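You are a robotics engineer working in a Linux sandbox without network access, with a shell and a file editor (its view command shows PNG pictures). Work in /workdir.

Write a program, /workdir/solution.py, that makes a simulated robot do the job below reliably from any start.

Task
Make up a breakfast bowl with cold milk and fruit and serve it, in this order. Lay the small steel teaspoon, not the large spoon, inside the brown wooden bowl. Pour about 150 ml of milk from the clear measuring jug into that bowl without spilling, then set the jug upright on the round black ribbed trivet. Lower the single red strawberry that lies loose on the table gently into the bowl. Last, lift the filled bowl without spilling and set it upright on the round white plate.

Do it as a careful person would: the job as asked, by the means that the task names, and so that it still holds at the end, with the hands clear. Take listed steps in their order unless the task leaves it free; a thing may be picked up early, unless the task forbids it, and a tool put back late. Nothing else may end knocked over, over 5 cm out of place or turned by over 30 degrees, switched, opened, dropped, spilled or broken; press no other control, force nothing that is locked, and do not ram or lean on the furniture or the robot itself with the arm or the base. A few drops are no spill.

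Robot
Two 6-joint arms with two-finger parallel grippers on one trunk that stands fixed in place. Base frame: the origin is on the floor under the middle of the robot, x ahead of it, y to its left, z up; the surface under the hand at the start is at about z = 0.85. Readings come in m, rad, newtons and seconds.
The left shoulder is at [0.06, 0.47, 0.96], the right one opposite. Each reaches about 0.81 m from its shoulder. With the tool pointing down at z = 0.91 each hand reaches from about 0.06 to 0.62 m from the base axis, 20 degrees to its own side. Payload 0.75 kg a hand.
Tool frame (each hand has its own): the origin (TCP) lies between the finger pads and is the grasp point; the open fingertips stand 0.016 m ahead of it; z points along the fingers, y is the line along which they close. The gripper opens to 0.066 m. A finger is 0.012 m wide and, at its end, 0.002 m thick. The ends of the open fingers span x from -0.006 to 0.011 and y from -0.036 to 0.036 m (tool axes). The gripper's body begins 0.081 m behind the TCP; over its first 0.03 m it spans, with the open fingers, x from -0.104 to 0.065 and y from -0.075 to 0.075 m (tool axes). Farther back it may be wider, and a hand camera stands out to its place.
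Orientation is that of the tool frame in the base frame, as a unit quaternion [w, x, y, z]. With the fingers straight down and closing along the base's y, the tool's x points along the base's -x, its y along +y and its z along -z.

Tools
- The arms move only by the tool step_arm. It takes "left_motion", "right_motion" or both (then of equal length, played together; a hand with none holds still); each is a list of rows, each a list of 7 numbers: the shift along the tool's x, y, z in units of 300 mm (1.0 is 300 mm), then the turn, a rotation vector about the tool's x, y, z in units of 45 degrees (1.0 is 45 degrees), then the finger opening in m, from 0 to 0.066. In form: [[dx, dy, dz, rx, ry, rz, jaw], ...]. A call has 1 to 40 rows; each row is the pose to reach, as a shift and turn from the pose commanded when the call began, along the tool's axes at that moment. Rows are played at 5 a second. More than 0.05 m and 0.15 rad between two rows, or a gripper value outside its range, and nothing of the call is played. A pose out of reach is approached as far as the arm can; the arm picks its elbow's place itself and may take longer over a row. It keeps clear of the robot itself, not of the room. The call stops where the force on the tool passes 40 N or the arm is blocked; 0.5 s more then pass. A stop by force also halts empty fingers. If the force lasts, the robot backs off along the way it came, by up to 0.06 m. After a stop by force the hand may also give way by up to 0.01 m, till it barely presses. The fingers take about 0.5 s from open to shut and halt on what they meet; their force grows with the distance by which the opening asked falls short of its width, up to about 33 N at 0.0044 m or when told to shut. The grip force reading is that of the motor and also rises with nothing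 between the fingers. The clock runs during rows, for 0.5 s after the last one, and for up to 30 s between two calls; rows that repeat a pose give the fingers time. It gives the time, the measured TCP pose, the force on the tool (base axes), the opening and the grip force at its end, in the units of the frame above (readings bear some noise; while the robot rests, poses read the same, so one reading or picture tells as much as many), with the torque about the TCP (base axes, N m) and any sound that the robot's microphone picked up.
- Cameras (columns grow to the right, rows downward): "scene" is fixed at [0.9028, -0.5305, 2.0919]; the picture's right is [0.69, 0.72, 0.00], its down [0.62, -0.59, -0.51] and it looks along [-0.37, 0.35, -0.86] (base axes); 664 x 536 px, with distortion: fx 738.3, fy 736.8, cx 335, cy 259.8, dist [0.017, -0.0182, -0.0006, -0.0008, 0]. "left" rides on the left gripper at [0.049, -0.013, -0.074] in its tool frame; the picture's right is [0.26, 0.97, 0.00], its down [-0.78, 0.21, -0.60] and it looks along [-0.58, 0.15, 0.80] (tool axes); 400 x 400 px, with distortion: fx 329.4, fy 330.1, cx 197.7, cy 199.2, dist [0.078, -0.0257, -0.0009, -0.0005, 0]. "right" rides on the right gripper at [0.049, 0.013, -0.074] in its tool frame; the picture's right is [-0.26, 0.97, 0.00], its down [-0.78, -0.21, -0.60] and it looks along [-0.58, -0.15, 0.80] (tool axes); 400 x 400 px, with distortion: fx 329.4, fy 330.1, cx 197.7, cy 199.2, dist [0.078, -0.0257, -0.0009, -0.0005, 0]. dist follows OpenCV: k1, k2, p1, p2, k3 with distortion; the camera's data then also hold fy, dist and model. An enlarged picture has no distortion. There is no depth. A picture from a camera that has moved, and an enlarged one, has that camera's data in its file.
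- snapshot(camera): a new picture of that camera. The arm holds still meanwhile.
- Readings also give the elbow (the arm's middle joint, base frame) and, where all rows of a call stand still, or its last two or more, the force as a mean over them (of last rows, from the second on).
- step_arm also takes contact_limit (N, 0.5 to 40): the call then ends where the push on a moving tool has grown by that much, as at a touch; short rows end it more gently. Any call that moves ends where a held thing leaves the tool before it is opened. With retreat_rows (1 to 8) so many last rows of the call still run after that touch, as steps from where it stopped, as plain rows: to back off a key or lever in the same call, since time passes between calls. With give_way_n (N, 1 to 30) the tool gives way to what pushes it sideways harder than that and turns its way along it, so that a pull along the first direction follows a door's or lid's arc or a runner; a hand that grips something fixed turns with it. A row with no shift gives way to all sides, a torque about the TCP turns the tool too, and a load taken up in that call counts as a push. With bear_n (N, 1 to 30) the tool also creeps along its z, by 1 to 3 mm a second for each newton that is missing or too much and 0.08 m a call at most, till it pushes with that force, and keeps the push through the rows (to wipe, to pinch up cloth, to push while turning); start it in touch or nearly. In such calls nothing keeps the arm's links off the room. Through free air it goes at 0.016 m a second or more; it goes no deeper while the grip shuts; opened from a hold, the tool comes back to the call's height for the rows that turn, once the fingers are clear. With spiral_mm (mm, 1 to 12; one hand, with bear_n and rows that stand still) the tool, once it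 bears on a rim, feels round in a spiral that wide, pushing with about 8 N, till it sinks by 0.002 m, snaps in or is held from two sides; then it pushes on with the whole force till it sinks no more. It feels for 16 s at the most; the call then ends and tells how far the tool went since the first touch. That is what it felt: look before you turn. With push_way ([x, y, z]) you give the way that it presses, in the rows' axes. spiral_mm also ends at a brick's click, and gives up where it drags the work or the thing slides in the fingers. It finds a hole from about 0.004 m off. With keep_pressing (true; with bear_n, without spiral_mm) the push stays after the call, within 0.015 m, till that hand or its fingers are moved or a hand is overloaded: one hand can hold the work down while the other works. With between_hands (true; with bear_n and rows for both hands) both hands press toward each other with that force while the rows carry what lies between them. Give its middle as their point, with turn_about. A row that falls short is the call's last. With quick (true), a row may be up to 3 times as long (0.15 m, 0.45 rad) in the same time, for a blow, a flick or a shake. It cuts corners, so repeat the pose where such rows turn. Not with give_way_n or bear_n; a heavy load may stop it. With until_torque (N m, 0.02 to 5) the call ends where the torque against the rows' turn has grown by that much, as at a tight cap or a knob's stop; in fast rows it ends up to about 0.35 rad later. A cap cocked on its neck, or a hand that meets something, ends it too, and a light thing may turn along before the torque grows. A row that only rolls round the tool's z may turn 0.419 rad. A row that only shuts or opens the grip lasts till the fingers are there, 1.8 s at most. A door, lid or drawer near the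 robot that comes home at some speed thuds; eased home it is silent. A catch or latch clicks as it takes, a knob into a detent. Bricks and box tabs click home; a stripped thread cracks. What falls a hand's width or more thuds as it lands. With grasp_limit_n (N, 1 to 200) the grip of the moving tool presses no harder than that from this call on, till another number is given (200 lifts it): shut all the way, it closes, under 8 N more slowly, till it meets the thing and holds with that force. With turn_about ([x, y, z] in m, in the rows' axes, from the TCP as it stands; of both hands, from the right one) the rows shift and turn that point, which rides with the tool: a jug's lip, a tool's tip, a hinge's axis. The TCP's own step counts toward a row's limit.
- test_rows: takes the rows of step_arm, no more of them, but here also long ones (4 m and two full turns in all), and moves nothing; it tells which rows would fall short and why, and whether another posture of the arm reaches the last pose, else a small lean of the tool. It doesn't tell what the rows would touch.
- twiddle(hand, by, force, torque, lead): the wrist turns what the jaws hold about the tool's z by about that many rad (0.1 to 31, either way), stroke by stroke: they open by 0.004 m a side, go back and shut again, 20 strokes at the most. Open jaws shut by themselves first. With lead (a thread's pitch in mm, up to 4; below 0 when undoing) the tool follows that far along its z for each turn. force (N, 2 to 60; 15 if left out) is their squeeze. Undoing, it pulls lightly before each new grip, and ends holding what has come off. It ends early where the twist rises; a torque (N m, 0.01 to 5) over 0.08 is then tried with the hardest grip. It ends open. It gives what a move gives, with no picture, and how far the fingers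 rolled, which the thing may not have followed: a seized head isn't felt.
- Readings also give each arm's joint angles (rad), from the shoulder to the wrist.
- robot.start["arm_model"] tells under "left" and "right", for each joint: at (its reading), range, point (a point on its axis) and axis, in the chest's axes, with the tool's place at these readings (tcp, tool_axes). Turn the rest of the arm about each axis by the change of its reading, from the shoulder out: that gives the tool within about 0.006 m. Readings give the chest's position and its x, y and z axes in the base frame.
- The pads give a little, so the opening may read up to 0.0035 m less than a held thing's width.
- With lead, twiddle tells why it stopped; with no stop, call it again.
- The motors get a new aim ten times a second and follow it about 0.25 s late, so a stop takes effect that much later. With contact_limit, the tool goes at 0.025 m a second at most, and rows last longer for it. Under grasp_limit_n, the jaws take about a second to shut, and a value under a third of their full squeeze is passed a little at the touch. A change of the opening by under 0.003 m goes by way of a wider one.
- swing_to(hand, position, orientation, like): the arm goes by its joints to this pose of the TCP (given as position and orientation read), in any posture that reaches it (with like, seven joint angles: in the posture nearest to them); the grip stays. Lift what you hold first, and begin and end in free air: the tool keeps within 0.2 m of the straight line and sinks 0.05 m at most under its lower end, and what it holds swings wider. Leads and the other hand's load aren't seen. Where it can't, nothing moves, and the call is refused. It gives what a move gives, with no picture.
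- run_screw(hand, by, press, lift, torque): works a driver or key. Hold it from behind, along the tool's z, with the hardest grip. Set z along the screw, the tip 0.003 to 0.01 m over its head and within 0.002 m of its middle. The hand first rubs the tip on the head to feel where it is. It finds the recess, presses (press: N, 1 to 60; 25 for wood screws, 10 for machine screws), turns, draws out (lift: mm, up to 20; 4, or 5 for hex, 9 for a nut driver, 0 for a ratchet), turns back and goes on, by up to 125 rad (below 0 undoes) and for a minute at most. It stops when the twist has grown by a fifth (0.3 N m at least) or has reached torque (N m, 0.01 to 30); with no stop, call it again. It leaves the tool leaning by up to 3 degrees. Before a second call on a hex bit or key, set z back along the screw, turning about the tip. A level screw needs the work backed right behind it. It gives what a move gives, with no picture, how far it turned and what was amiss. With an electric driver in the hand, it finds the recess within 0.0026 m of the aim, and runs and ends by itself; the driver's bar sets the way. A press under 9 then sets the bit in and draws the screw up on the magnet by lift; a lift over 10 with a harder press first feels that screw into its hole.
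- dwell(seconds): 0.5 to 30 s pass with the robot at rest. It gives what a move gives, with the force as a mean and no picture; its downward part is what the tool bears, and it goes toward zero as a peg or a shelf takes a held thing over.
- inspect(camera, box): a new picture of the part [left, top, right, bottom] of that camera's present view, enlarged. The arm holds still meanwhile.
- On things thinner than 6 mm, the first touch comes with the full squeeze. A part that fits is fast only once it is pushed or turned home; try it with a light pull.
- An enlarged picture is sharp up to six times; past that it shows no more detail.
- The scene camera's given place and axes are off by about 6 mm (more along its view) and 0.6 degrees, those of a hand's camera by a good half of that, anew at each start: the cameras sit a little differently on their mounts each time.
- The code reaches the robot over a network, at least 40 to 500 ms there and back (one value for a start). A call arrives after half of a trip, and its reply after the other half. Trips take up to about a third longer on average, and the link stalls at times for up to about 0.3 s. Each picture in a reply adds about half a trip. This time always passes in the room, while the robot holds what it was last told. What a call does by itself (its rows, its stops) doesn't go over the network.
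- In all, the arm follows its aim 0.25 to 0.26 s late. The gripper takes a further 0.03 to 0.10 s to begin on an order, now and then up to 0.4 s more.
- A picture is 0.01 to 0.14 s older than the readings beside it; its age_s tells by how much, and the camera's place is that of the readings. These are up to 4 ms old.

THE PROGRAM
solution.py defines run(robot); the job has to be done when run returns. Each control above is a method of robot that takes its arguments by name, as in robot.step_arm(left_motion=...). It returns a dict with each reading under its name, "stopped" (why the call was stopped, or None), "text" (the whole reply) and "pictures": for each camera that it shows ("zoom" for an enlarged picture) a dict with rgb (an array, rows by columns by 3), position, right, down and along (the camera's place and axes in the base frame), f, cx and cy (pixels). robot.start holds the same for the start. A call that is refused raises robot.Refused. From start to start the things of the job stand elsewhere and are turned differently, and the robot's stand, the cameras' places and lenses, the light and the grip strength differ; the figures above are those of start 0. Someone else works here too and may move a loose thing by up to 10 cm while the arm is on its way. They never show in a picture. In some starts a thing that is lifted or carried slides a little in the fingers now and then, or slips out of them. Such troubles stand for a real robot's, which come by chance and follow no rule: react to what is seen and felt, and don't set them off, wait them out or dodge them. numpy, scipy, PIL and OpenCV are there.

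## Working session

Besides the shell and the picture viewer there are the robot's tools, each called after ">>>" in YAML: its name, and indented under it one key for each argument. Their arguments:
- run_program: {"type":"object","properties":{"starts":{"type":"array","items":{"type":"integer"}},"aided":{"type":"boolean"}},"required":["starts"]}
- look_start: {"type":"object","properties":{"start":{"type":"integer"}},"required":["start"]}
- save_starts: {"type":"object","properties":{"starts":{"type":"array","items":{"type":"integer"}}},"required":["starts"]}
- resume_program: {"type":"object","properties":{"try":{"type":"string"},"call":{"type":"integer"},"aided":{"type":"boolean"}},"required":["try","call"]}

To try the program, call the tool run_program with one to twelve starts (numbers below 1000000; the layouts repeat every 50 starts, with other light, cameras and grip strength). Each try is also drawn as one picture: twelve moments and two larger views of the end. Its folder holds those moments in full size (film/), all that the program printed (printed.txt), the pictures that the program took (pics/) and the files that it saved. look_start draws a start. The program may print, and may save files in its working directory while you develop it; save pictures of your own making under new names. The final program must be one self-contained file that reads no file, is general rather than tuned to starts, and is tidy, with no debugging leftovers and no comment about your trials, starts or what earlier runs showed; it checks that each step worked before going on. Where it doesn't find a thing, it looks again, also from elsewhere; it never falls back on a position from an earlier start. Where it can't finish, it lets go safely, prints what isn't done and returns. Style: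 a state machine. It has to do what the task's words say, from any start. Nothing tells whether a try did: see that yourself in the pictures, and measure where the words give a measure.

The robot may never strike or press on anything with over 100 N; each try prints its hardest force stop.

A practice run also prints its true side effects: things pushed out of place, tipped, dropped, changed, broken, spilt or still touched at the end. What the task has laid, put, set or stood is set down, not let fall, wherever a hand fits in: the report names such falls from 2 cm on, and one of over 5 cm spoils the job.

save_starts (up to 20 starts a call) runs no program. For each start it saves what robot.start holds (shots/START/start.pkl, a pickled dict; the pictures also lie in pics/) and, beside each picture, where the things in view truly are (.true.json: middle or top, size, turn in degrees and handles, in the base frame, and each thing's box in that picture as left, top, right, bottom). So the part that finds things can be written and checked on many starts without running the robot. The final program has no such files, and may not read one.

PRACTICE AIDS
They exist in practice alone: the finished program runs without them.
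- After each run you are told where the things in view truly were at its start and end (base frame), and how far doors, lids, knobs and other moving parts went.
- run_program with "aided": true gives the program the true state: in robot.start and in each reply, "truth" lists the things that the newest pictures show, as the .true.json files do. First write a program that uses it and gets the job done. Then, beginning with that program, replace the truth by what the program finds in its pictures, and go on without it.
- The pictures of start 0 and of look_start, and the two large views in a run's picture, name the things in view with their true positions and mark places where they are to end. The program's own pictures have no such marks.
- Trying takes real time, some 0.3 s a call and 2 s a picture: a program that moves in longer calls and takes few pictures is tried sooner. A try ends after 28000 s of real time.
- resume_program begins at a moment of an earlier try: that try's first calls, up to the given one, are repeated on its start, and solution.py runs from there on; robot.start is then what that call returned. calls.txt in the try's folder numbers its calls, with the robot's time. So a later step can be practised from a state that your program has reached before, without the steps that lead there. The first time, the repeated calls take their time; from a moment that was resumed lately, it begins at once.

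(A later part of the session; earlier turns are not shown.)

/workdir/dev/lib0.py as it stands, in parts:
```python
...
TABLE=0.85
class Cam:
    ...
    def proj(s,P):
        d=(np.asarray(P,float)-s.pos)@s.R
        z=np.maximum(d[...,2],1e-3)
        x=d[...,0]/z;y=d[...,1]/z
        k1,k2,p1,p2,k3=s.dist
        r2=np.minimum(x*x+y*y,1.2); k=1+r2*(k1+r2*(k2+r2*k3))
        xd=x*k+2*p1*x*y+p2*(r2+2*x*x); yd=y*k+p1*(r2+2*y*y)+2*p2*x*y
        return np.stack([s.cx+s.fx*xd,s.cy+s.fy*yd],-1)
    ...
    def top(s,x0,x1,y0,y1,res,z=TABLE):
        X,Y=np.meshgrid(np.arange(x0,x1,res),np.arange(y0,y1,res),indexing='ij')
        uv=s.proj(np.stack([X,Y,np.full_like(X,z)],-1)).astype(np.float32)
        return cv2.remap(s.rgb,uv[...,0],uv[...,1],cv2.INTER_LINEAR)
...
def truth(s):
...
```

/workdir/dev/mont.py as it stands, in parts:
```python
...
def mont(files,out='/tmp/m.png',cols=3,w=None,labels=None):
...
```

>>> run_program:
  starts: [1,10,5]
  aided: true

```text
start 1: the program ran to its end; ended at 150 s after 119 calls; force stops 5, the hardest at 41 N; side effects: none; picture: runs/007_start1/film.png
truly, at the start (base frame, m): teaspoon middle [0.338, 0.037, 0.857], turned 177.0 degrees; wooden bowl middle [0.5, -0.029, 0.882], turned -90.0 degrees; measuring jug middle [0.364, 0.2, 0.922], turned -77.0 degrees; trivet top [0.706, 0.272, 0.868], turned 112.0 degrees; strawberry middle [0.318, -0.197, 0.863], turned -135.0 degrees; side plate middle [0.52, -0.312, 0.86], turned -134.0 degrees
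truly, at the end (base frame, m): teaspoon middle [0.338, 0.037, 0.857], turned 177.0 degrees; wooden bowl middle [0.5, -0.029, 0.882], turned -90.0 degrees; measuring jug middle [0.364, 0.2, 0.922], turned -77.0 degrees; trivet top [0.706, 0.272, 0.868], turned 112.0 degrees; strawberry middle [0.318, -0.197, 0.863], turned -135.0 degrees; side plate middle [0.52, -0.312, 0.86], turned -134.0 degrees
truly, parts that move: kitchen scale tare button slides from 0 (shut) to 2 (open) mm: -0 at the start, -0 to -0 on the way, -0 at the end
0) [ 0.9  1.5 -5.6] [-0.7  0.2 -0.1] | [ 1.6  1.  -6.2] [-0.4  0.5  0. ] [17.8, 15.6, 11.9] [10.6, 10.5, 3.2] fk [0.1 0.1 0.2] [ 0.  -0.1 -0. ] 122.5
right (0.45, 0.2, 1.08, -40, -20, 0) [29.8 63.9  9. ] [ 18.  -21.4  -0.2] | [28.7 62.4  9. ] [ 17.7 -20.7   0.3] [-13.8, -9.4, -7.1] [-8.4, -5.9, -4.4] fk [-0.1  0.3  0.2] [-0.   0.1 -0. ] 125.5
right (0.45, 0.15, 1.1, -40, -10, 30) [ 25.    9.  -12.2] [-11.2 -29.6   0.9] | [ 24.1   8.8 -14.3] [-10.9 -28.6   1. ] [-10.6, -6.7, -4.4] [3.7, 3.7, 4.4] fk [0.2 0.1 0.4] [ 0.2 -0.1 -0.1] 128.1
right (0.45, 0.15, 1.1, -40, -10, -30) [ 21.    4.9 -12.5] [32.8  9.5 -1.9] | [ 21.1   5.5 -15.8] [31.6  9.2 -1.8] [-6.6, -6.6, -3.1] [4.8, 3.4, 3.8] fk [0.  0.5 0.6] [ 0.  -0.1  0. ] 130.8
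right (0.35, 0.3, 1.1, -40, 0, 0) [-0.3  0.3 -4.4] [-0.1  0.6  0.2] | [-0.9 -0.5 -4.2] [-0.3  0.8  0.2] [12.0, 8.5, 5.0] [-0.3, 1.0, -8.7] fk [ 0.1 -0.1  0.9] [-0.  -0.  -0.1] 135.0
STOP stopped in row 11 (right hand): the force on the tool passed its limit at 40 N (the readings are from after the stop) (hand on the other arm); the commanded pose is now the measured one
STOP stopped in row 2 (right hand): the force on the tool passed its limit at 40 N (the readings are from after the stop) (hand on the other arm); the commanded pose is now the measured one
right (0.3, 0.0, 1.06, -30, 0, 0) [ 21.8 -47.3  22.1] [-0.2 -2.1 -0.1] | [ 26.6 -41.9  18.8] [-0.6 -1.8 -1.6] [6.7, 10.2, 6.7] [14.9, 25.3, 14.0] fk [-0.3  0.2  0.9] [ 0.1 -0.1 -0.1] 140.0
STOP stopped in row 2 (right hand): the force on the tool passed its limit at 41 N (the readings are from after the stop) (hand on the other arm); the commanded pose is now the measured one
right (0.3, 0.0, 0.96, -30, 0, 0) [ 22.5 -10.7  53.1] [ 4.9 -3.3 -2.3] | [ 22.1 -12.8  47.4] [ 4.4 -2.7 -2.7] [14.7, -5.2, 33.2] [-10.1, -20.2, -12.5] fk [-0.   0.1  0.5] [-0.  -0.   0.1] 143.6
STOP stopped in row 2 (right hand): the force on the tool passed its limit at 40 N (the readings are from after the stop) (hand on the other arm); the commanded pose is now the measured one
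STOP stopped in row 2 (right hand): the force on the tool passed its limit at 40 N (the readings are from after the stop) (hand on the other arm); the commanded pose is now the measured one
right (0.3, 0.0, 1.06, -30, 0, 0) [ 22.6 -13.8 -38.3] [ 2.5 -2.7 -2.6] | [ 21.6 -16.7 -28.7] [ 0.2 -1.5 -2.8] [9.3, 18.4, 9.7] [10.9, 18.9, 10.0] fk [0.  0.1 0.7] [ 0.1  0.  -0. ] 147.1
dict_keys(['stopped', 'text', 'taken', 'truth', 'pictures']) taken

start 10: the program ran to its end; ended at 123 s after 119 calls; force stops 3, the hardest at 40 N; side effects: none; picture: runs/007_start10/film.png
truly, at the start (base frame, m): teaspoon middle [0.267, 0.055, 0.857], turned 116.0 degrees; wooden bowl middle [0.429, 0.047, 0.882], turned 91.0 degrees; measuring jug middle [0.338, 0.265, 0.922], turned 176.0 degrees; trivet top [0.602, 0.326, 0.868], turned -145.0 degrees; strawberry middle [0.272, -0.216, 0.863], turned -37.0 degrees; side plate middle [0.474, -0.214, 0.86], turned 147.0 degrees; trivet middle [0.602, 0.326, 0.859], turned -145.0 degrees
truly, at the end (base frame, m): teaspoon middle [0.267, 0.055, 0.857], turned 116.0 degrees; wooden bowl middle [0.429, 0.047, 0.882], turned 91.0 degrees; measuring jug middle [0.338, 0.265, 0.922], turned 176.0 degrees; trivet top [0.602, 0.326, 0.868], turned -145.0 degrees; strawberry middle [0.272, -0.216, 0.863], turned -37.0 degrees; side plate middle [0.474, -0.214, 0.86], turned 147.0 degrees; trivet middle [0.602, 0.326, 0.859], turned -145.0 degrees
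truly, parts that move: left hot plate heat dial turns from 210 (shut) to 0 (open) degrees: 210 at the start, 210 to 210 on the way, 210 at the end; kitchen scale tare button slides from 0 (shut) to 2 (open) mm: -0 at the start, -0 to -0 on the way, -0 at the end; right hot plate heat dial turns from 210 (shut) to 0 (open) degrees: 210 at the start, 210 to 210 on the way, 210 at the end
2.9] fk [ 0.2 -0.2 -0.2] [ 0.1  0.1 -0.1] 78.2
right (0.5, 0.2, 1.08, -80, 0, 0) [  2.3   2.  -16.3] [-0.4  1.4 43.8] | [-5.6 -2.4 13.9] [ 0.7 -1.2  0.2] [8.9, 5.0, -1.6] [-6.2, -3.3, -0.7] fk [ 0.3  0.2 -0.1] [ 0.  -0.1 -0. ] 82.4
right (0.5, 0.2, 1.08, 0, 0, 0) [-0.7  0.7 -8.3] [-0.1  0.9 50.3] | [-1.3 -0.2 -0.1] [ 0.1 -0.5 -0.2] [9.2, 5.9, -1.4] [14.6, 8.9, 4.0] fk [0.  0.1 0.2] [ 0.  -0.1 -0.1] 86.5
right (0.45, 0.15, 1.08, 60, 0, 0) [3.  0.  1.4] [-0.3  0.   0.1] | [-1.5 -0.3  0.2] [-0.1 -0.1 -0.4] [9.1, 6.2, 0.5] [25.6, 21.3, 13.5] fk [0.1 0.2 0.6] [ 0. -0. -0.] 90.1
right (0.45, 0.15, 1.08, 110, 0, 0) [-2.4 -0.2  7. ] [ 0.4 -0.4  0.5] | [-1.9  0.   7.2] [ 0.6 -0.6  0. ] [-6.4, -6.0, -7.3] [0.9, 1.6, 4.2] fk [0.3 0.1 0.8] [ 0.1 -0.1 -0.2] 93.7
right (0.45, 0.15, 1.08, 0, 0, 0) [ 1.  -1.4  2.2] [ 0.2 -0.3 -0.8] | [ 0.5 -1.   0.8] [ 0.1 -0.2  0.1] [0.0, -1.4, 2.8] [3.2, 1.9, 5.5] fk [ 0.2 -0.1  0.7] [ 0.1 -0.1 -0.1] 98.6
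right (0.5, 0.1, 1.08, -40, 20, 0) [-0.7  2.  -9.3] [-0.9  1.1 -0.2] | [ 1.2  1.8 -8.7] [-0.6  0.8  0.2] [14.0, 12.1, 10.0] [12.3, 10.9, 5.4] fk [ 0.2 -0.2 -0. ] [-0. -0. -0.] 101.8
right (0.45, 0.2, 1.08, -40, -20, 0) [31.1 64.8  6.8] [ 18.  -21.2   0.4] | [28.9 61.2  3.2] [ 16.8 -20.    0.3] [-8.2, -4.5, -4.2] [-1.5, -0.5, -1.0] fk [-0.   0.2  0.7] [ 0.  -0.1 -0. ] 104.1
right (0.45, 0.15, 1.1, -40, -10, 30) [ 26.3   8.6 -15. ] [-12.5 -30.3   1.4] | [ 23.7   7.4 -13.6] [-12.1 -29.3   1.6] [3.0, 2.5, 3.2] [-3.3, -1.7, 1.7] fk [-0.7  0.3  0.8] [-0. -0.  0.] 106.3
right (0.45, 0.15, 1.1, -40, -10, -30) [ 23.2   5.3 -14.4] [32.9  9.4 -1.6] | [ 24.1   6.3 -34. ] [29.7 10.6 -2. ] [-6.2, -5.3, -2.2] [11.3, 8.4, -0.3] fk [-0.1  0.2 -0.2] [-0.   0.1 -0.1] 108.5
right (0.35, 0.3, 1.1, -40, 0, 0) [-0.1  0.7  7.9] [ 1.1 -1.7  0.4] | [-2.9 -2.5  6.2] [ 0.9 -0.7 -0. ] [10.7, 8.0, 5.7] [2.5, 2.9, 3.6] fk [ 0.1 -0.3  0.2] [-0.1  0.1 -0.1] 111.8
right (0.3, 0.0, 1.06, -30, 0, 0) [ 1.6 -2.3 -3.7] [-0.5  0.1 -0.1] | [-1.  -0.5 -2.4] [-0.3 -0.1  0. ] [-3.9, -10.8, -3.7] [-2.2, -5.3, -0.8] fk [0.1 0.1 0.1] [-0.  -0.1  0. ] 116.1
right (0.3, 0.0, 0.96, -30, 0, 0) [  0.1   2.  -15.5] [-1.7  0.7 -0.1] | [-0.9  0.7 -0.8] [ 0.2  0.2 -0.1] [13.0, 25.5, 2.9] [12.4, 25.1, 4.1] fk [ 0.  -0.3 -0.4] [-0.   0.1  0. ] 118.6
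right (0.3, 0.0, 1.06, -30, 0, 0) [-2.8 -4.2 17.9] [ 2.  -0.8  0. ] | [-0.6 -2.   2.4] [ 0.3 -0.2 -0.1] [-7.4, -12.5, -4.6] [0.3, 1.4, 4.6] fk [ 0. -0.  1.] [ 0.1 -0.1 -0. ] 121.1
dict_keys(['stopped', 'text', 'taken', 'truth', 'pictures']) taken

start 5: the program ran to its end; ended at 114 s after 119 calls; force stops 0; side effects: none; picture: runs/007_start5/film.png
truly, at the start (base frame, m): teaspoon middle [0.345, -0.006, 0.857], turned 117.0 degrees; wooden bowl middle [0.495, 0.006, 0.882], turned 2.0 degrees; measuring jug middle [0.387, 0.31, 0.922], turned -8.0 degrees; trivet top [0.67, 0.288, 0.868], turned 154.0 degrees; strawberry middle [0.294, -0.257, 0.863], turned 112.0 degrees; side plate middle [0.47, -0.247, 0.86], turned 150.0 degrees
truly, at the end (base frame, m): teaspoon middle [0.345, -0.006, 0.857], turned 117.0 degrees; wooden bowl middle [0.495, 0.006, 0.882], turned 2.0 degrees; measuring jug middle [0.387, 0.31, 0.922], turned -8.0 degrees; trivet top [0.67, 0.288, 0.868], turned 154.0 degrees; strawberry middle [0.294, -0.257, 0.863], turned 112.0 degrees; side plate middle [0.47, -0.247, 0.86], turned 150.0 degrees
truly, parts that move: left hot plate heat dial turns from 210 (shut) to 0 (open) degrees: 210 at the start, 210 to 210 on the way, 210 at the end; kitchen scale tare button slides from 0 (shut) to 2 (open) mm: -0 at the start, -0 to -0 on the way, -0 at the end; right hot plate heat dial turns from 210 (shut) to 0 (open) degrees: 210 at the start, 210 to 210 on the way, 210 at the end
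 0.4  0.5] [ 0.   0.  -0.1] 71.5
right (0.5, 0.2, 1.08, -80, 0, 0) [-2.3  0.4 -7.9] [-0.7  1.2  0.9] | [ 1.6  1.9 -8.7] [-0.1  0.3 -0.1] [-3.1, -2.9, 1.5] [3.3, 3.3, -0.4] fk [0.1 0.  0.2] [ 0.1  0.  -0.1] 75.5
right (0.5, 0.2, 1.08, 0, 0, 0) [ 1.2  0.6 -6.1] [-0.   0.  63.2] | [-0.9 -0.7 -8.2] [-0.6  1.1 -0. ] [-5.1, -2.6, -5.3] [4.2, 2.4, -3.4] fk [ 0.3 -0.1  0.3] [ 0.  -0.  -0.1] 79.5
right (0.45, 0.15, 1.08, 60, 0, 0) [3.  0.4 1.7] [-0.2 -0.6 -0.2] | [-0.2 -0.2  0.2] [-0.1  0.1 -0.1] [5.5, 5.6, -2.8] [27.0, 22.1, 13.7] fk [ 0.4 -0.3  0.4] [-0.  -0.  -0.1] 83.2
right (0.45, 0.15, 1.08, 110, 0, 0) [ 0.1  0.5 -0.1] [ 0.1 -0.1  0.3] | [-0.1  0.7  0.1] [ 0.2 -0.1 -0.1] [16.2, 12.8, 7.3] [15.8, 12.8, 5.7] fk [ 0.1 -0.2  0.1] [ 0.  -0.  -0.1] 86.4
right (0.45, 0.15, 1.08, 0, 0, 0) [-1.4 -0.9  5.2] [ 0.2 -0.5 -0.3] | [ 0.3  0.5 -2.1] [ 0.   0.  -0.1] [-11.1, -9.4, -11.4] [10.7, 8.9, 3.6] fk [ 0.3 -0.   0.8] [ 0.1 -0.1 -0.1] 91.6
right (0.5, 0.1, 1.08, -40, 20, 0) [ 0.  -0.2 -7.8] [-0.6  0.9 -0. ] | [ 0.3  0.  -0.9] [0.  0.2 0. ] [26.7, 23.9, 13.5] [20.0, 16.2, 8.2] fk [-0.2 -0.   0.7] [ 0.1 -0.1 -0. ] 94.6
right (0.45, 0.2, 1.08, -40, -20, 0) [28.1 61.9 20.1] [ 18.5 -22.3  -0.2] | [27.3 61.  21.2] [ 18.6 -22.1   0.3] [-11.6, -9.4, -5.4] [1.2, 2.1, 3.3] fk [ 0.1 -0.3 -0.4] [-0.1  0.1  0. ] 96.8
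right (0.45, 0.15, 1.1, -40, -10, 30) [25.7  8.8  0.2] [-11.3 -32.6   0.8] | [ 25.3   9.  -10.3] [-11.4 -30.6   1.4] [-5.7, -3.8, -2.5] [9.9, 8.2, 5.9] fk [ 0.1  0.  -0.5] [-0.   0.1  0. ] 98.7
right (0.45, 0.15, 1.1, -40, -10, -30) [20.8  4.7 -1.4] [32.6  6.8 -1.2] | [19.6  4.4 -0.4] [31.8  6.7 -0.9] [-7.9, -6.5, -3.8] [-0.1, -0.1, 3.3] fk [0.2 0.4 0.1] [ 0.1  0.  -0. ] 100.4
right (0.35, 0.3, 1.1, -40, 0, 0) [ 4.   5.5 -5.8] [-0.6  0.9 -0.1] | [-1.7 -0.4 -0.7] [-0.2  0.3  0.3] [13.7, 9.1, 7.8] [13.7, 8.5, 10.0] fk [ 0.1 -0.   0.3] [-0. -0. -0.] 103.5
right (0.3, 0.0, 1.06, -30, 0, 0) [-0.8 -6.5  8.4] [ 0.1 -1.3  0.3] | [-1.9  0.3 -1.1] [ 0.4 -0.2 -0.1] [-10.1, -19.3, -9.0] [-8.7, -17.3, -8.1] fk [-0.6  0.1  0.6] [ 0.1 -0.1 -0. ] 107.3
right (0.3, 0.0, 0.96, -30, 0, 0) [ -0.6   2.6 -16.1] [-2.1  1.1 -0.3] | [-0.5  1.2 -1.8] [-0.3  0.1  0.1] [13.4, 26.6, 4.0] [13.0, 27.5, 4.0] fk [ 0.1 -0.3 -0.2] [-0.1 -0.  -0.1] 109.7
right (0.3, 0.0, 1.06, -30, 0, 0) [-2.8 -6.9 15.7] [ 2.  -1.   0.2] | [-1.  -3.3  8.5] [ 1.1 -0.5  0.1] [-11.2, -24.3, -13.3] [-8.8, -16.2, -8.0] fk [-0.5  0.1  0.2] [-0.1 -0.1 -0. ] 112.3
dict_keys(['stopped', 'text', 'taken', 'truth', 'pictures']) taken
```

```bash
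cd /workdir; grep -h STOP runs/007_start10/printed.txt | cut -c1-200; grep -v STOP runs/007_start10/printed.txt | sed 's/ fk .*\] / /' | head -24
```

```text
STOP stopped in row 11 (left hand): the force on the tool passed its limit at 40 N (the readings are from after the stop) (hand on the other arm); the commanded pose is now the measured one
STOP stopped in row 2 (left hand): the force on the tool passed its limit at 40 N (the readings are from after the stop); the commanded pose is now the measured one
STOP stopped in row 5 (left hand): the force on the tool passed its limit at 40 N (the readings are from after the stop) (hand on the other arm); the commanded pose is now the measured one
left (0.27, 0.11, 1.12, 0, 0, 0) [-0.9  3.7  1.6] [0.2 0.2 0. ] | [-1.  -0.2  0.1] [-0.  -0.3  0.1] [-8.8, 15.6, -11.2] [-9.1, 17.6, -11.6] 4.2
left (0.35, 0.05, 1.08, 0, 0, 0) [-0.1 -3.6 -2.8] [0.2 0.3 0.1] | [  2.3  -4.1 -11.9] [ 0.6  0.6 -0.5] [-12.6, 16.7, -10.3] [-6.0, 6.6, -9.0] 6.9
left (0.42, 0.12, 1.08, -50, 0, 0) [ 1.6  1.2 -2. ] [0.3 0.4 0.5] | [ 1.5  1.4 -1.7] [ 0.1  0.3 -0.1] [24.9, -24.9, 15.0] [-0.1, 0.4, -8.1] 10.2
left (0.45, 0.25, 1.08, -110, 0, 0) [-0.2 -0.3  3. ] [-1.  -0.2 -0. ] | [0.7 1.3 2.3] [-0.5 -0.3 -0.1] [21.8, -13.0, 10.6] [19.1, -10.4, 9.6] 13.8
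left (0.5, 0.2, 1.08, -160, 0, 0) [-4.9  2.4  9.2] [-0.2 -0.7  0.3] | [-4.8  2.3  9. ] [-0.2 -0.7  0.3] [-2.9, 1.3, 1.5] [2.3, -1.4, 3.4] 17.3
left (0.5, 0.2, 1.08, -80, 0, 0) [-1.5 -1.  -1.5] [-0.1 -0.2 -0.5] | [-0.7 -1.4 -6.3] [ 0.1  0.2 -0.3] [4.3, -3.3, 4.2] [8.6, -5.8, 5.0] 21.6
left (0.5, 0.2, 1.08, 0, 0, 0) [-1.5  1.2  0.8] [ 0.   0.  -0.1] | [-1.5  1.1  0.9] [-0.   0.   0.1] [0.4, -1.7, -0.4] [0.9, -0.7, 0.6] 25.7
left (0.45, 0.15, 1.08, 60, 0, 0) [  3.    0.2 -11.7] [ 0.8  1.  -0.3] | [ 0.6  0.3 -3.5] [0.4 0.4 0.4] [27.8, -21.8, 13.2] [18.8, -14.7, 6.5] 29.4
left (0.45, 0.15, 1.08, 110, 0, 0) [-0.9 -0.8  3.9] [-0.4 -0.6 -0. ] | [-1.4 -0.3  3.1] [-0.3 -0.4 -0. ] [9.7, -8.7, 1.5] [17.4, -14.7, 8.4] 32.9
left (0.45, 0.15, 1.08, 0, 0, 0) [-1.9  1.   6.8] [-0.5 -0.5  0.5] | [-0.6  0.3  4.1] [-0.5 -0.5 -0.3] [15.2, -13.8, 12.0] [11.4, -10.4, 11.3] 37.8
left (0.5, 0.1, 1.08, -40, 20, 0) [ 1.4 -0.4 -8.6] [1.  0.8 0.4] | [  1.2  -2.2 -10.5] [ 0.7  0.8 -0.4] [19.0, -16.3, 11.4] [26.5, -22.5, 14.0] 41.1
left (0.45, 0.2, 1.08, -40, -20, 0) [ 29.2 -64.2  11.8] [-18.3 -21.5  -0.2] | [ 26.2 -58.7  11.3] [-17.2 -20.2  -0.1] [-11.2, 8.4, -4.8] [-6.1, 3.2, -0.8] 43.4
left (0.45, 0.15, 1.1, -40, -10, 30) [ 25.5  -7.9 -10.4] [ 12.3 -30.9  -1.3] | [23.4 -6.9 -8.5] [ 11.5 -29.8  -1.5] [1.8, -2.0, 4.4] [-0.6, 0.7, 1.2] 45.4
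left (0.45, 0.15, 1.1, -40, -10, -30) [ 21.2  -3.3 -11.1] [-31.8   8.8   1.6] | [ 18.8  -2.8 -12.3] [-30.2   8.6   1.4] [-0.2, 1.2, 1.1] [-2.3, 2.1, -0.7] 47.5
left (0.35, 0.3, 1.1, -40, 0, 0) [ 1.9 -1.2 -4.6] [ 0.6  0.4 -0.4] | [-0.1  0.3 -1.9] [ 0.1  0.2 -0.1] [13.3, -9.3, 8.8] [10.1, -5.7, 3.7] 50.9
left (0.3, 0.0, 1.06, -30, 0, 0) [13.9 40.8 15.8] [ 0.1 -1.2 -0.3] | [13.3 31.9 15.1] [-0.1 -1.5  0.1] [6.2, -9.2, 8.1] [11.3, -16.9, 13.4] 55.5
left (0.3, 0.0, 0.96, -30, 0, 0) [18.1  7.4 47.8] [-4.8 -2.9  2.1] | [ 1.5 -2.3 11.1] [-1.2 -0.5  0.2] [-4.9, 10.8, -5.3] [1.5, -4.5, 5.5] 58.8
left (0.3, 0.0, 1.06, -30, 0, 0) [  0.4   1.7 -78.9] [0.3 0.2 0.2] | [  1.3   2.3 -77.7] [0.5 0.1 0.3] [-14.4, 30.7, -13.2] [-13.6, 29.9, -13.0] 60.8
right (0.27, 0.11, 1.12, 0, 0, 0) [ 3.4  4.2 -9.1] [-0.8  0.3 -0.6] | [-0.4 -0.1  0.4] [ 0.2 -0.2  0.2] [10.2, 17.8, 10.4] [10.0, 17.0, 10.5] 65.3
right (0.35, 0.05, 1.08, 0, 0, 0) [-5.6 -2.9 12.1] [ 1.1 -0.5  0.5] | [-0.4  1.  -0.9] [-0.1  0.   0.1] [-14.3, -19.8, -15.0] [-14.5, -20.0, -11.9] 67.9
right (0.42, 0.12, 1.08, -50, 0, 0) [  3.2   2.8 -14.1] [-1.2  1.5 -0.5] | [ 0.9 -0.2 -1.6] [0.2 0.2 0.1] [-6.7, -6.8, -10.0] [22.1, 22.5, 13.7] 71.2
right (0.45, 0.25, 1.08, -110, 0, 0) [ 0.  -1.4  1.6] [ 0.5  0.1 -0. ] | [ 0.7 -1.7  0.9] [ 0.4 -0.2  0.1] [20.2, 12.2, 10.4] [3.8, 2.3, -2.3] 74.9
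right (0.5, 0.2, 1.08, -160, 0, 0) [-4.2 -4.  10.9] [ 0.3 -1.1 -1.6] | [-1.3 -0.5  0. ] [ 0.1 -0.1  0.1] [-6.6, -4.0, -2.7] [-6.3, -3.9, -2.9] 78.2
right (0.5, 0.2, 1.08, -80, 0, 0) [  2.3   2.  -16.3] [-0.4  1.4 43.8] | [-5.6 -2.4 13.9] [ 0.7 -1.2  0.2] [8.9, 5.0, -1.6] [-6.2, -3.3, -0.7] 82.4
```

View /workdir/runs/007_start1/film.png

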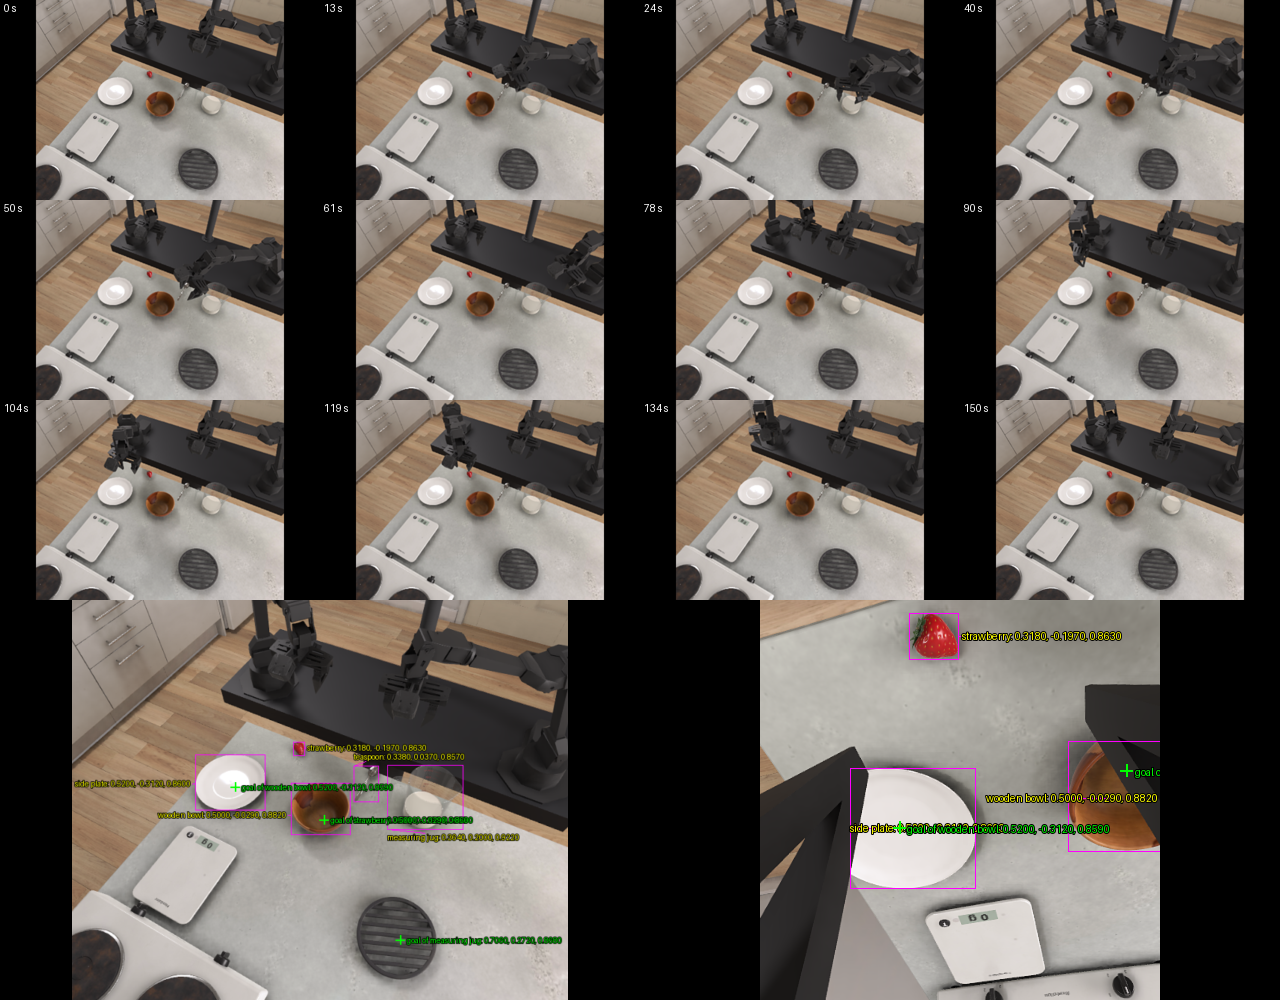

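```bash
cd /workdir; cat > /tmp/a.py <<'E'
import sys; sys.path.insert(0,'/workdir/dev')
from lib0 import *; from mont import mont
L=[]
def bp(im):
    g=cv2.cvtColor(im,cv2.COLOR_RGB2GRAY).astype(np.float32)
    g=np.log(g+10); h=cv2.GaussianBlur(g,(0,0),2)-cv2.GaussianBlur(g,(0,0),8)
    return np.repeat(np.clip(128+h*5000,0,255).astype(np.uint8)[...,None],3,2).copy()
for s in (1,10,5):
    d=pickle.load(open(f'runs/007_start{s}/data.pkl','rb'))
    B=(0.3,0.62,0.0,0.32,0.0005)
    m=np.max([Cam(t).top(*B) for t in d['tiles']],0)
    L+=[bp(m)]+[bp(Cam(d['views'][k]['pic']).top(*B)) for k in (1,8)]
mont(L,w=520)
E
python3 /tmp/a.py
```

```text
(no output)
```

View /tmp/m.png

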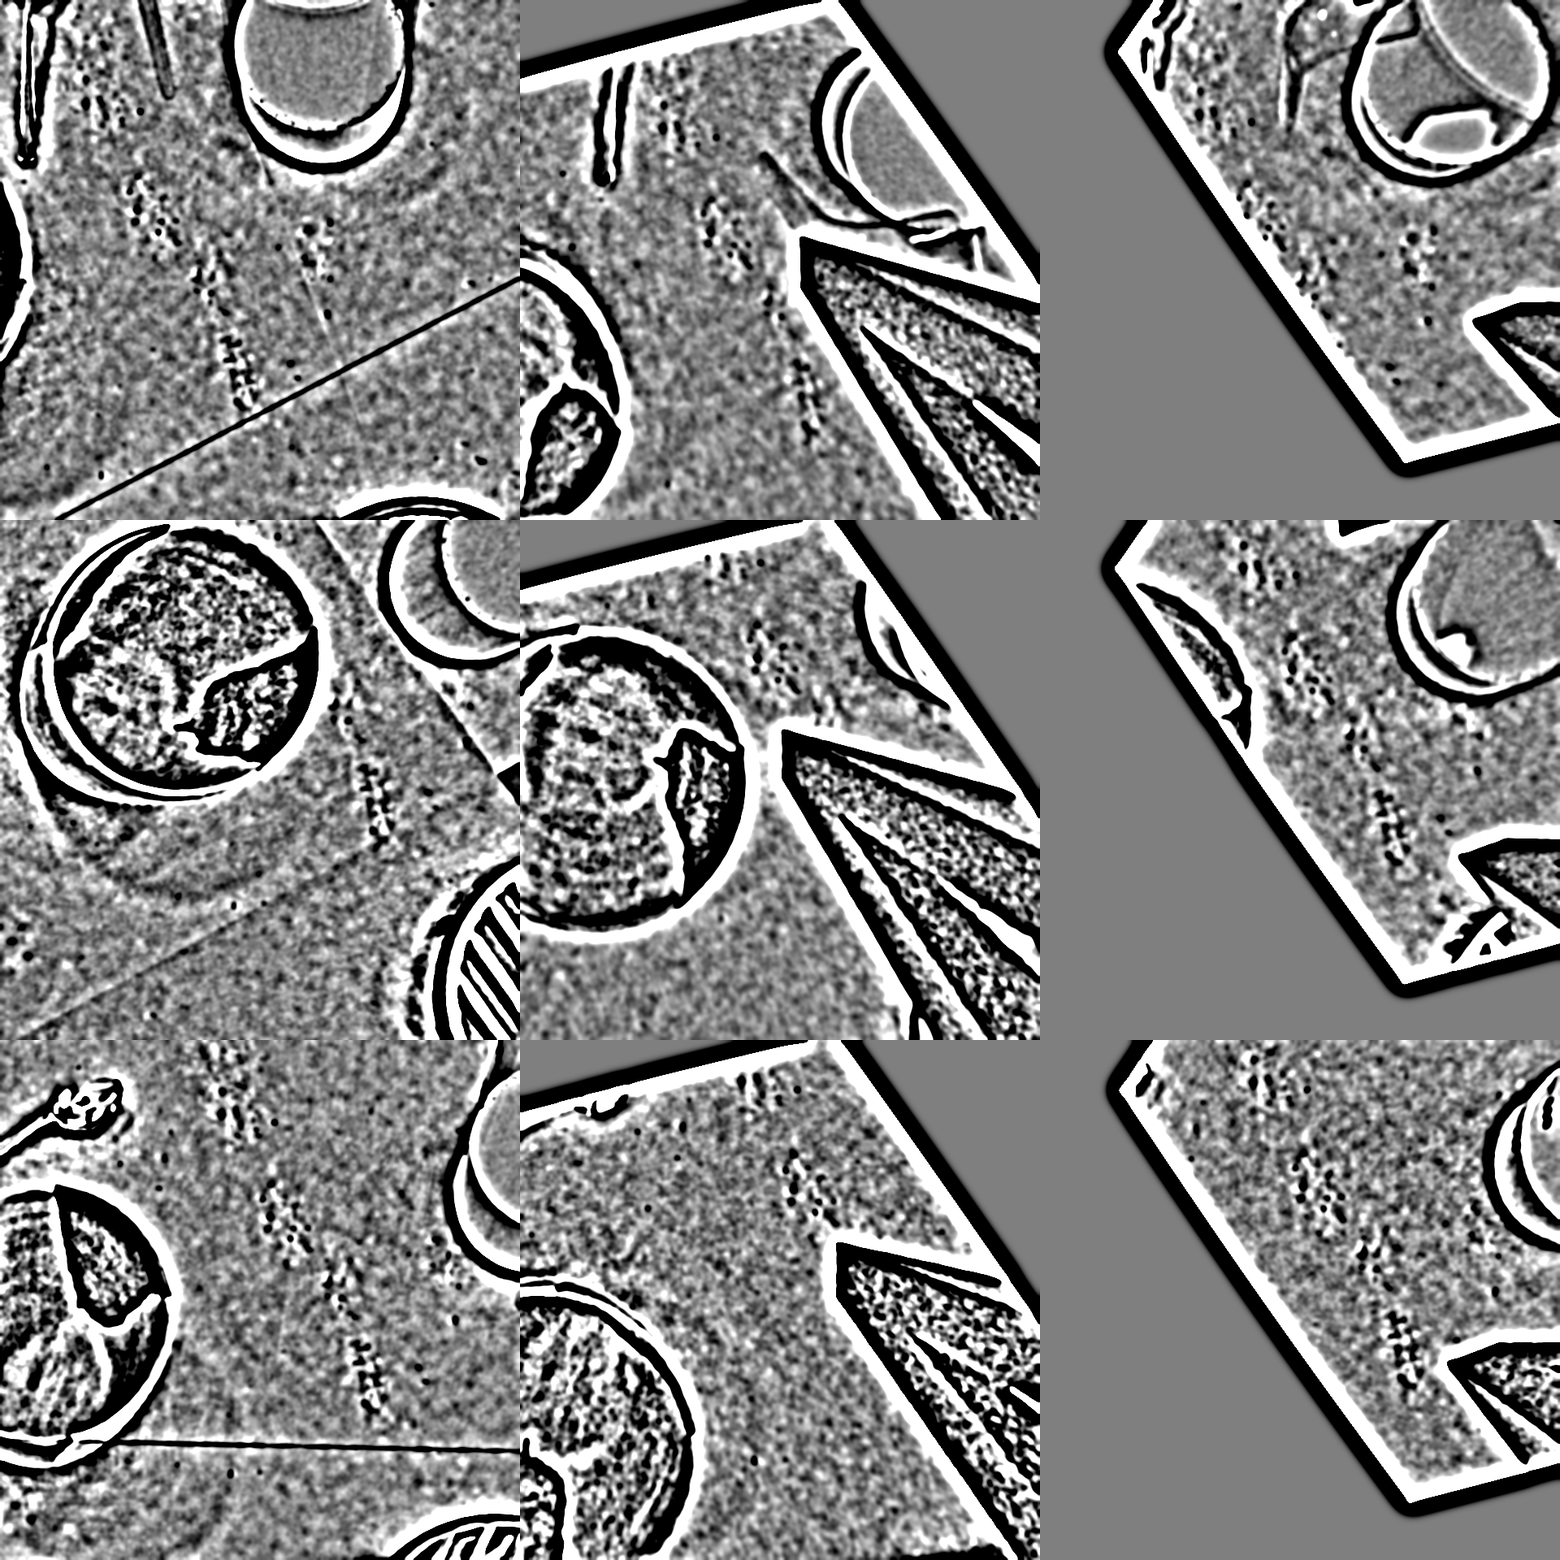

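```bash
cd /workdir; cat >> dev/lib0.py <<'E'
import copy
from scipy.optimize import least_squares
def moved(c,x):
    c=copy.copy(c); c.pos=c.pos+x[:3]; c.R=Rot.from_rotvec(x[3:6]).as_matrix()@c.R; return c
def sample(img,uv):
    sh=uv.shape[:-1]; m=uv.reshape(-1,uv.shape[-2] if uv.ndim>2 else 1,2).astype(np.float32)
    return cv2.remap(img,m[...,0],m[...,1],cv2.INTER_LINEAR,borderMode=cv2.BORDER_REPLICATE).reshape(sh+img.shape[2:])
def lathe(profile,n=180):
    a=np.arange(n)*2*np.pi/n
    return np.concatenate([np.stack([r*np.cos(a),r*np.sin(a),np.full(n,z)],1) for r,z in profile])
DIRS=np.stack([np.cos(np.arange(72)*np.pi/36),np.sin(np.arange(72)*np.pi/36)],1)
def outline(cam,P):
    uv=cam.proj(P); k=np.argmax(uv@DIRS.T,0); return uv[k],k
def edges(f,uv,n,reach):
    t=np.arange(-reach,reach+.1,0.5)
    v=sample(f,uv[:,None]+n[:,None]*t[None,:,None]); d=v[:,:-2]-v[:,2:]; t=t[1:-1]
    k=np.argmax(d*np.exp(-0.5*(t/reach)**2),1)
    e=uv+n*t[k][:,None]; h,w=f.shape
    ok=(e[:,0]>3)&(e[:,1]>3)&(e[:,0]<w-4)&(e[:,1]<h-4)
    return e,d[np.arange(len(k)),k]*ok
def feat(rgb,kind):
    a=cv2.GaussianBlur(rgb.astype(np.float32),(0,0),1.0)
    if kind=='wooden bowl': return np.minimum((a[...,0]-a[...,2])/(a[...,0]+a[...,2]+10),0.3)
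    g=a.mean(2)/255
    return -g if kind=='trivet' else g
E
cat > /tmp/a.py <<'E'
import sys; sys.path.insert(0,'/workdir/dev')
from lib0 import *; from mont import mont
S=[0,1,2,3,5,6,7,10,15,29,31,36]
D={s:pickle.load(open(f'runs/006_start{s}/zooms.pkl','rb')) for s in S}
def profs(p):
    return {'wooden bowl':[(p[0],.063),(p[1],.058),(p[2],.045),(p[3],.03),(p[4],.018),(p[5],.008),(p[6],0)],
     'side plate':[(p[7],p[8])],'trivet':[(p[9],.0175),(p[10],p[11])]}
p0=np.array([.073,.076,.073,.067,.058,.047,.033,.0993,.018,.089,.09,.010])
p=p0.copy(); X={s:np.zeros(6) for s in S}
obs={}
for s in S:
    T=truth(s)
    for n in profs(p):
        c=Cam(D[s]['zoom'][n]); f=feat(c.rgb,n); P=lathe(profs(p)[n]); c0=np.r_[T[n]['centre'][:2],TABLE]
        best=max(((np.minimum(np.maximum(sample(f,(uv:=outline(c,P+c0+[dx,dy,0])[0])-5*DIRS)-sample(f,uv+5*DIRS),0),0.1).mean(),dx,dy) for dx in np.arange(-.04,.041,.004) for dy in np.arange(-.04,.041,.004)))
        x=np.array([best[1],best[2],0])
        for reach in (14,8,5):
            uv,k=outline(c,P+c0+x); e,w=edges(f,uv,DIRS,reach); ok=w>0.005
            x=least_squares(lambda x:((c.proj(P[k]+c0+x)-e)*DIRS).sum(1)[ok],x,loss='cauchy',x_scale=1e-3).x
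        obs[s,n]=(c,c0,e,ok)
def res(v):
    p=v[:12];r=[(p-p0)/0.005]
    for i,s in enumerate(S):
        x=v[12+6*i:18+6*i]; r+=[x[:3]/0.008,x[3:]/0.012]
        for j,(n,pr) in enumerate(profs(p).items()):
            c,c0,e,ok=obs[s,n]
            d=v[84+6*i+2*j:86+6*i+2*j]
            r.append(((outline(moved(c,x),lathe(pr,120)+c0+np.r_[d,0])[0]-e)*DIRS).sum(1)[ok]); r.append(d/0.0002)
    return np.concatenate(r)
o=least_squares(res,np.r_[p0,np.zeros(144)],loss='soft_l1',x_scale=1e-3,max_nfev=25)
print(np.round(o.x[:12],4),np.median(abs(o.fun)))
X={s:o.x[12+6*i:18+6*i] for i,s in enumerate(S)}
for s in S: print(s,np.round(X[s][:3]*1000,1),np.round(np.degrees(X[s][3:]),2))
pickle.dump(X,open('dev/scenefix.pkl','wb'))
E
time python3 /tmp/a.py
```

```text
[0.0764 0.076  0.0723 0.066  0.0568 0.0463 0.033  0.0997 0.0218 0.0899
 0.0896 0.0128] 0.4678666309891
0 [ 2.6 -9.6  2.2] [-0.25  0.39 -0.08]
1 [-4.8 12.  -2.2] [ 0.08 -0.38 -0.22]
2 [ 1.2 -2.2 -4.9] [-0.69 -0.15  0.26]
3 [-3.9 -6.  -6.2] [0.04 0.35 0.31]
5 [-2.5 -5.2  3.6] [-0.22  0.73  0.76]
6 [-9.   1.4 -4.9] [-0.09  0.01  0.32]
7 [ 2.8 -7.2  2. ] [ 0.71 -0.08  0.28]
10 [-7.2 -8.6 -9. ] [ 0.24 -0.72 -0.32]
15 [ 6.1 -9.2  8. ] [-0.21  0.03 -0.2 ]
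29 [ -4.  -17.9  -3.2] [ 0.13 -0.25 -0.06]
31 [ 4.   5.4 10.1] [ 0.73 -0.06 -0.15]
36 [ 1.7  5.9 10.7] [ 0.44 -0.37 -0.07]
real	0m22.584s
user	0m24.403s
sys	0m0.447s
```

```bash
cd /workdir; cat > /tmp/a.py <<'E'
import sys; sys.path.insert(0,'/workdir/dev')
from lib0 import *; from mont import mont
X=pickle.load(open('dev/scenefix.pkl','rb'))
L=[]
for s in (31,36):
    c=moved(Cam(pickle.load(open(f'runs/006_start{s}/zooms.pkl','rb'))['zoom']['measuring jug']),X[s])
    t=truth(s)['measuring jug']; a=np.radians(t['yaw']); h=np.array([np.cos(a),np.sin(a),0]); c0=np.r_[t['centre'][:2],TABLE]
    U,V=np.meshgrid(np.arange(-.1,.1,.00022),np.arange(.16,-.02,-.00022))
    im=sample(c.rgb,c.proj(c0+U[...,None]*h+V[...,None]*[0,0,1])).astype(np.float32)
    im=np.clip(im+2.5*(cv2.GaussianBlur(im,(0,0),1.5)-cv2.GaussianBlur(im,(0,0),10)),0,255).astype(np.uint8)
    for x in range(-90,100,10):
        for z in range(0,160,10):
            cv2.circle(im,(int((x+100)/.22),int((160-z)/.22)),1,(0,0,255),-1)
        cv2.putText(im,str(x),(int((x+100)/.22)-12,810),0,.45,(0,0,255))
    for z in range(0,160,10): cv2.putText(im,str(z),(2,int((160-z)/.22)+4),0,.45,(0,0,255))
    L.append(im)
mont(L,cols=2)
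E
python3 /tmp/a.py
```

```text
(no output)
```

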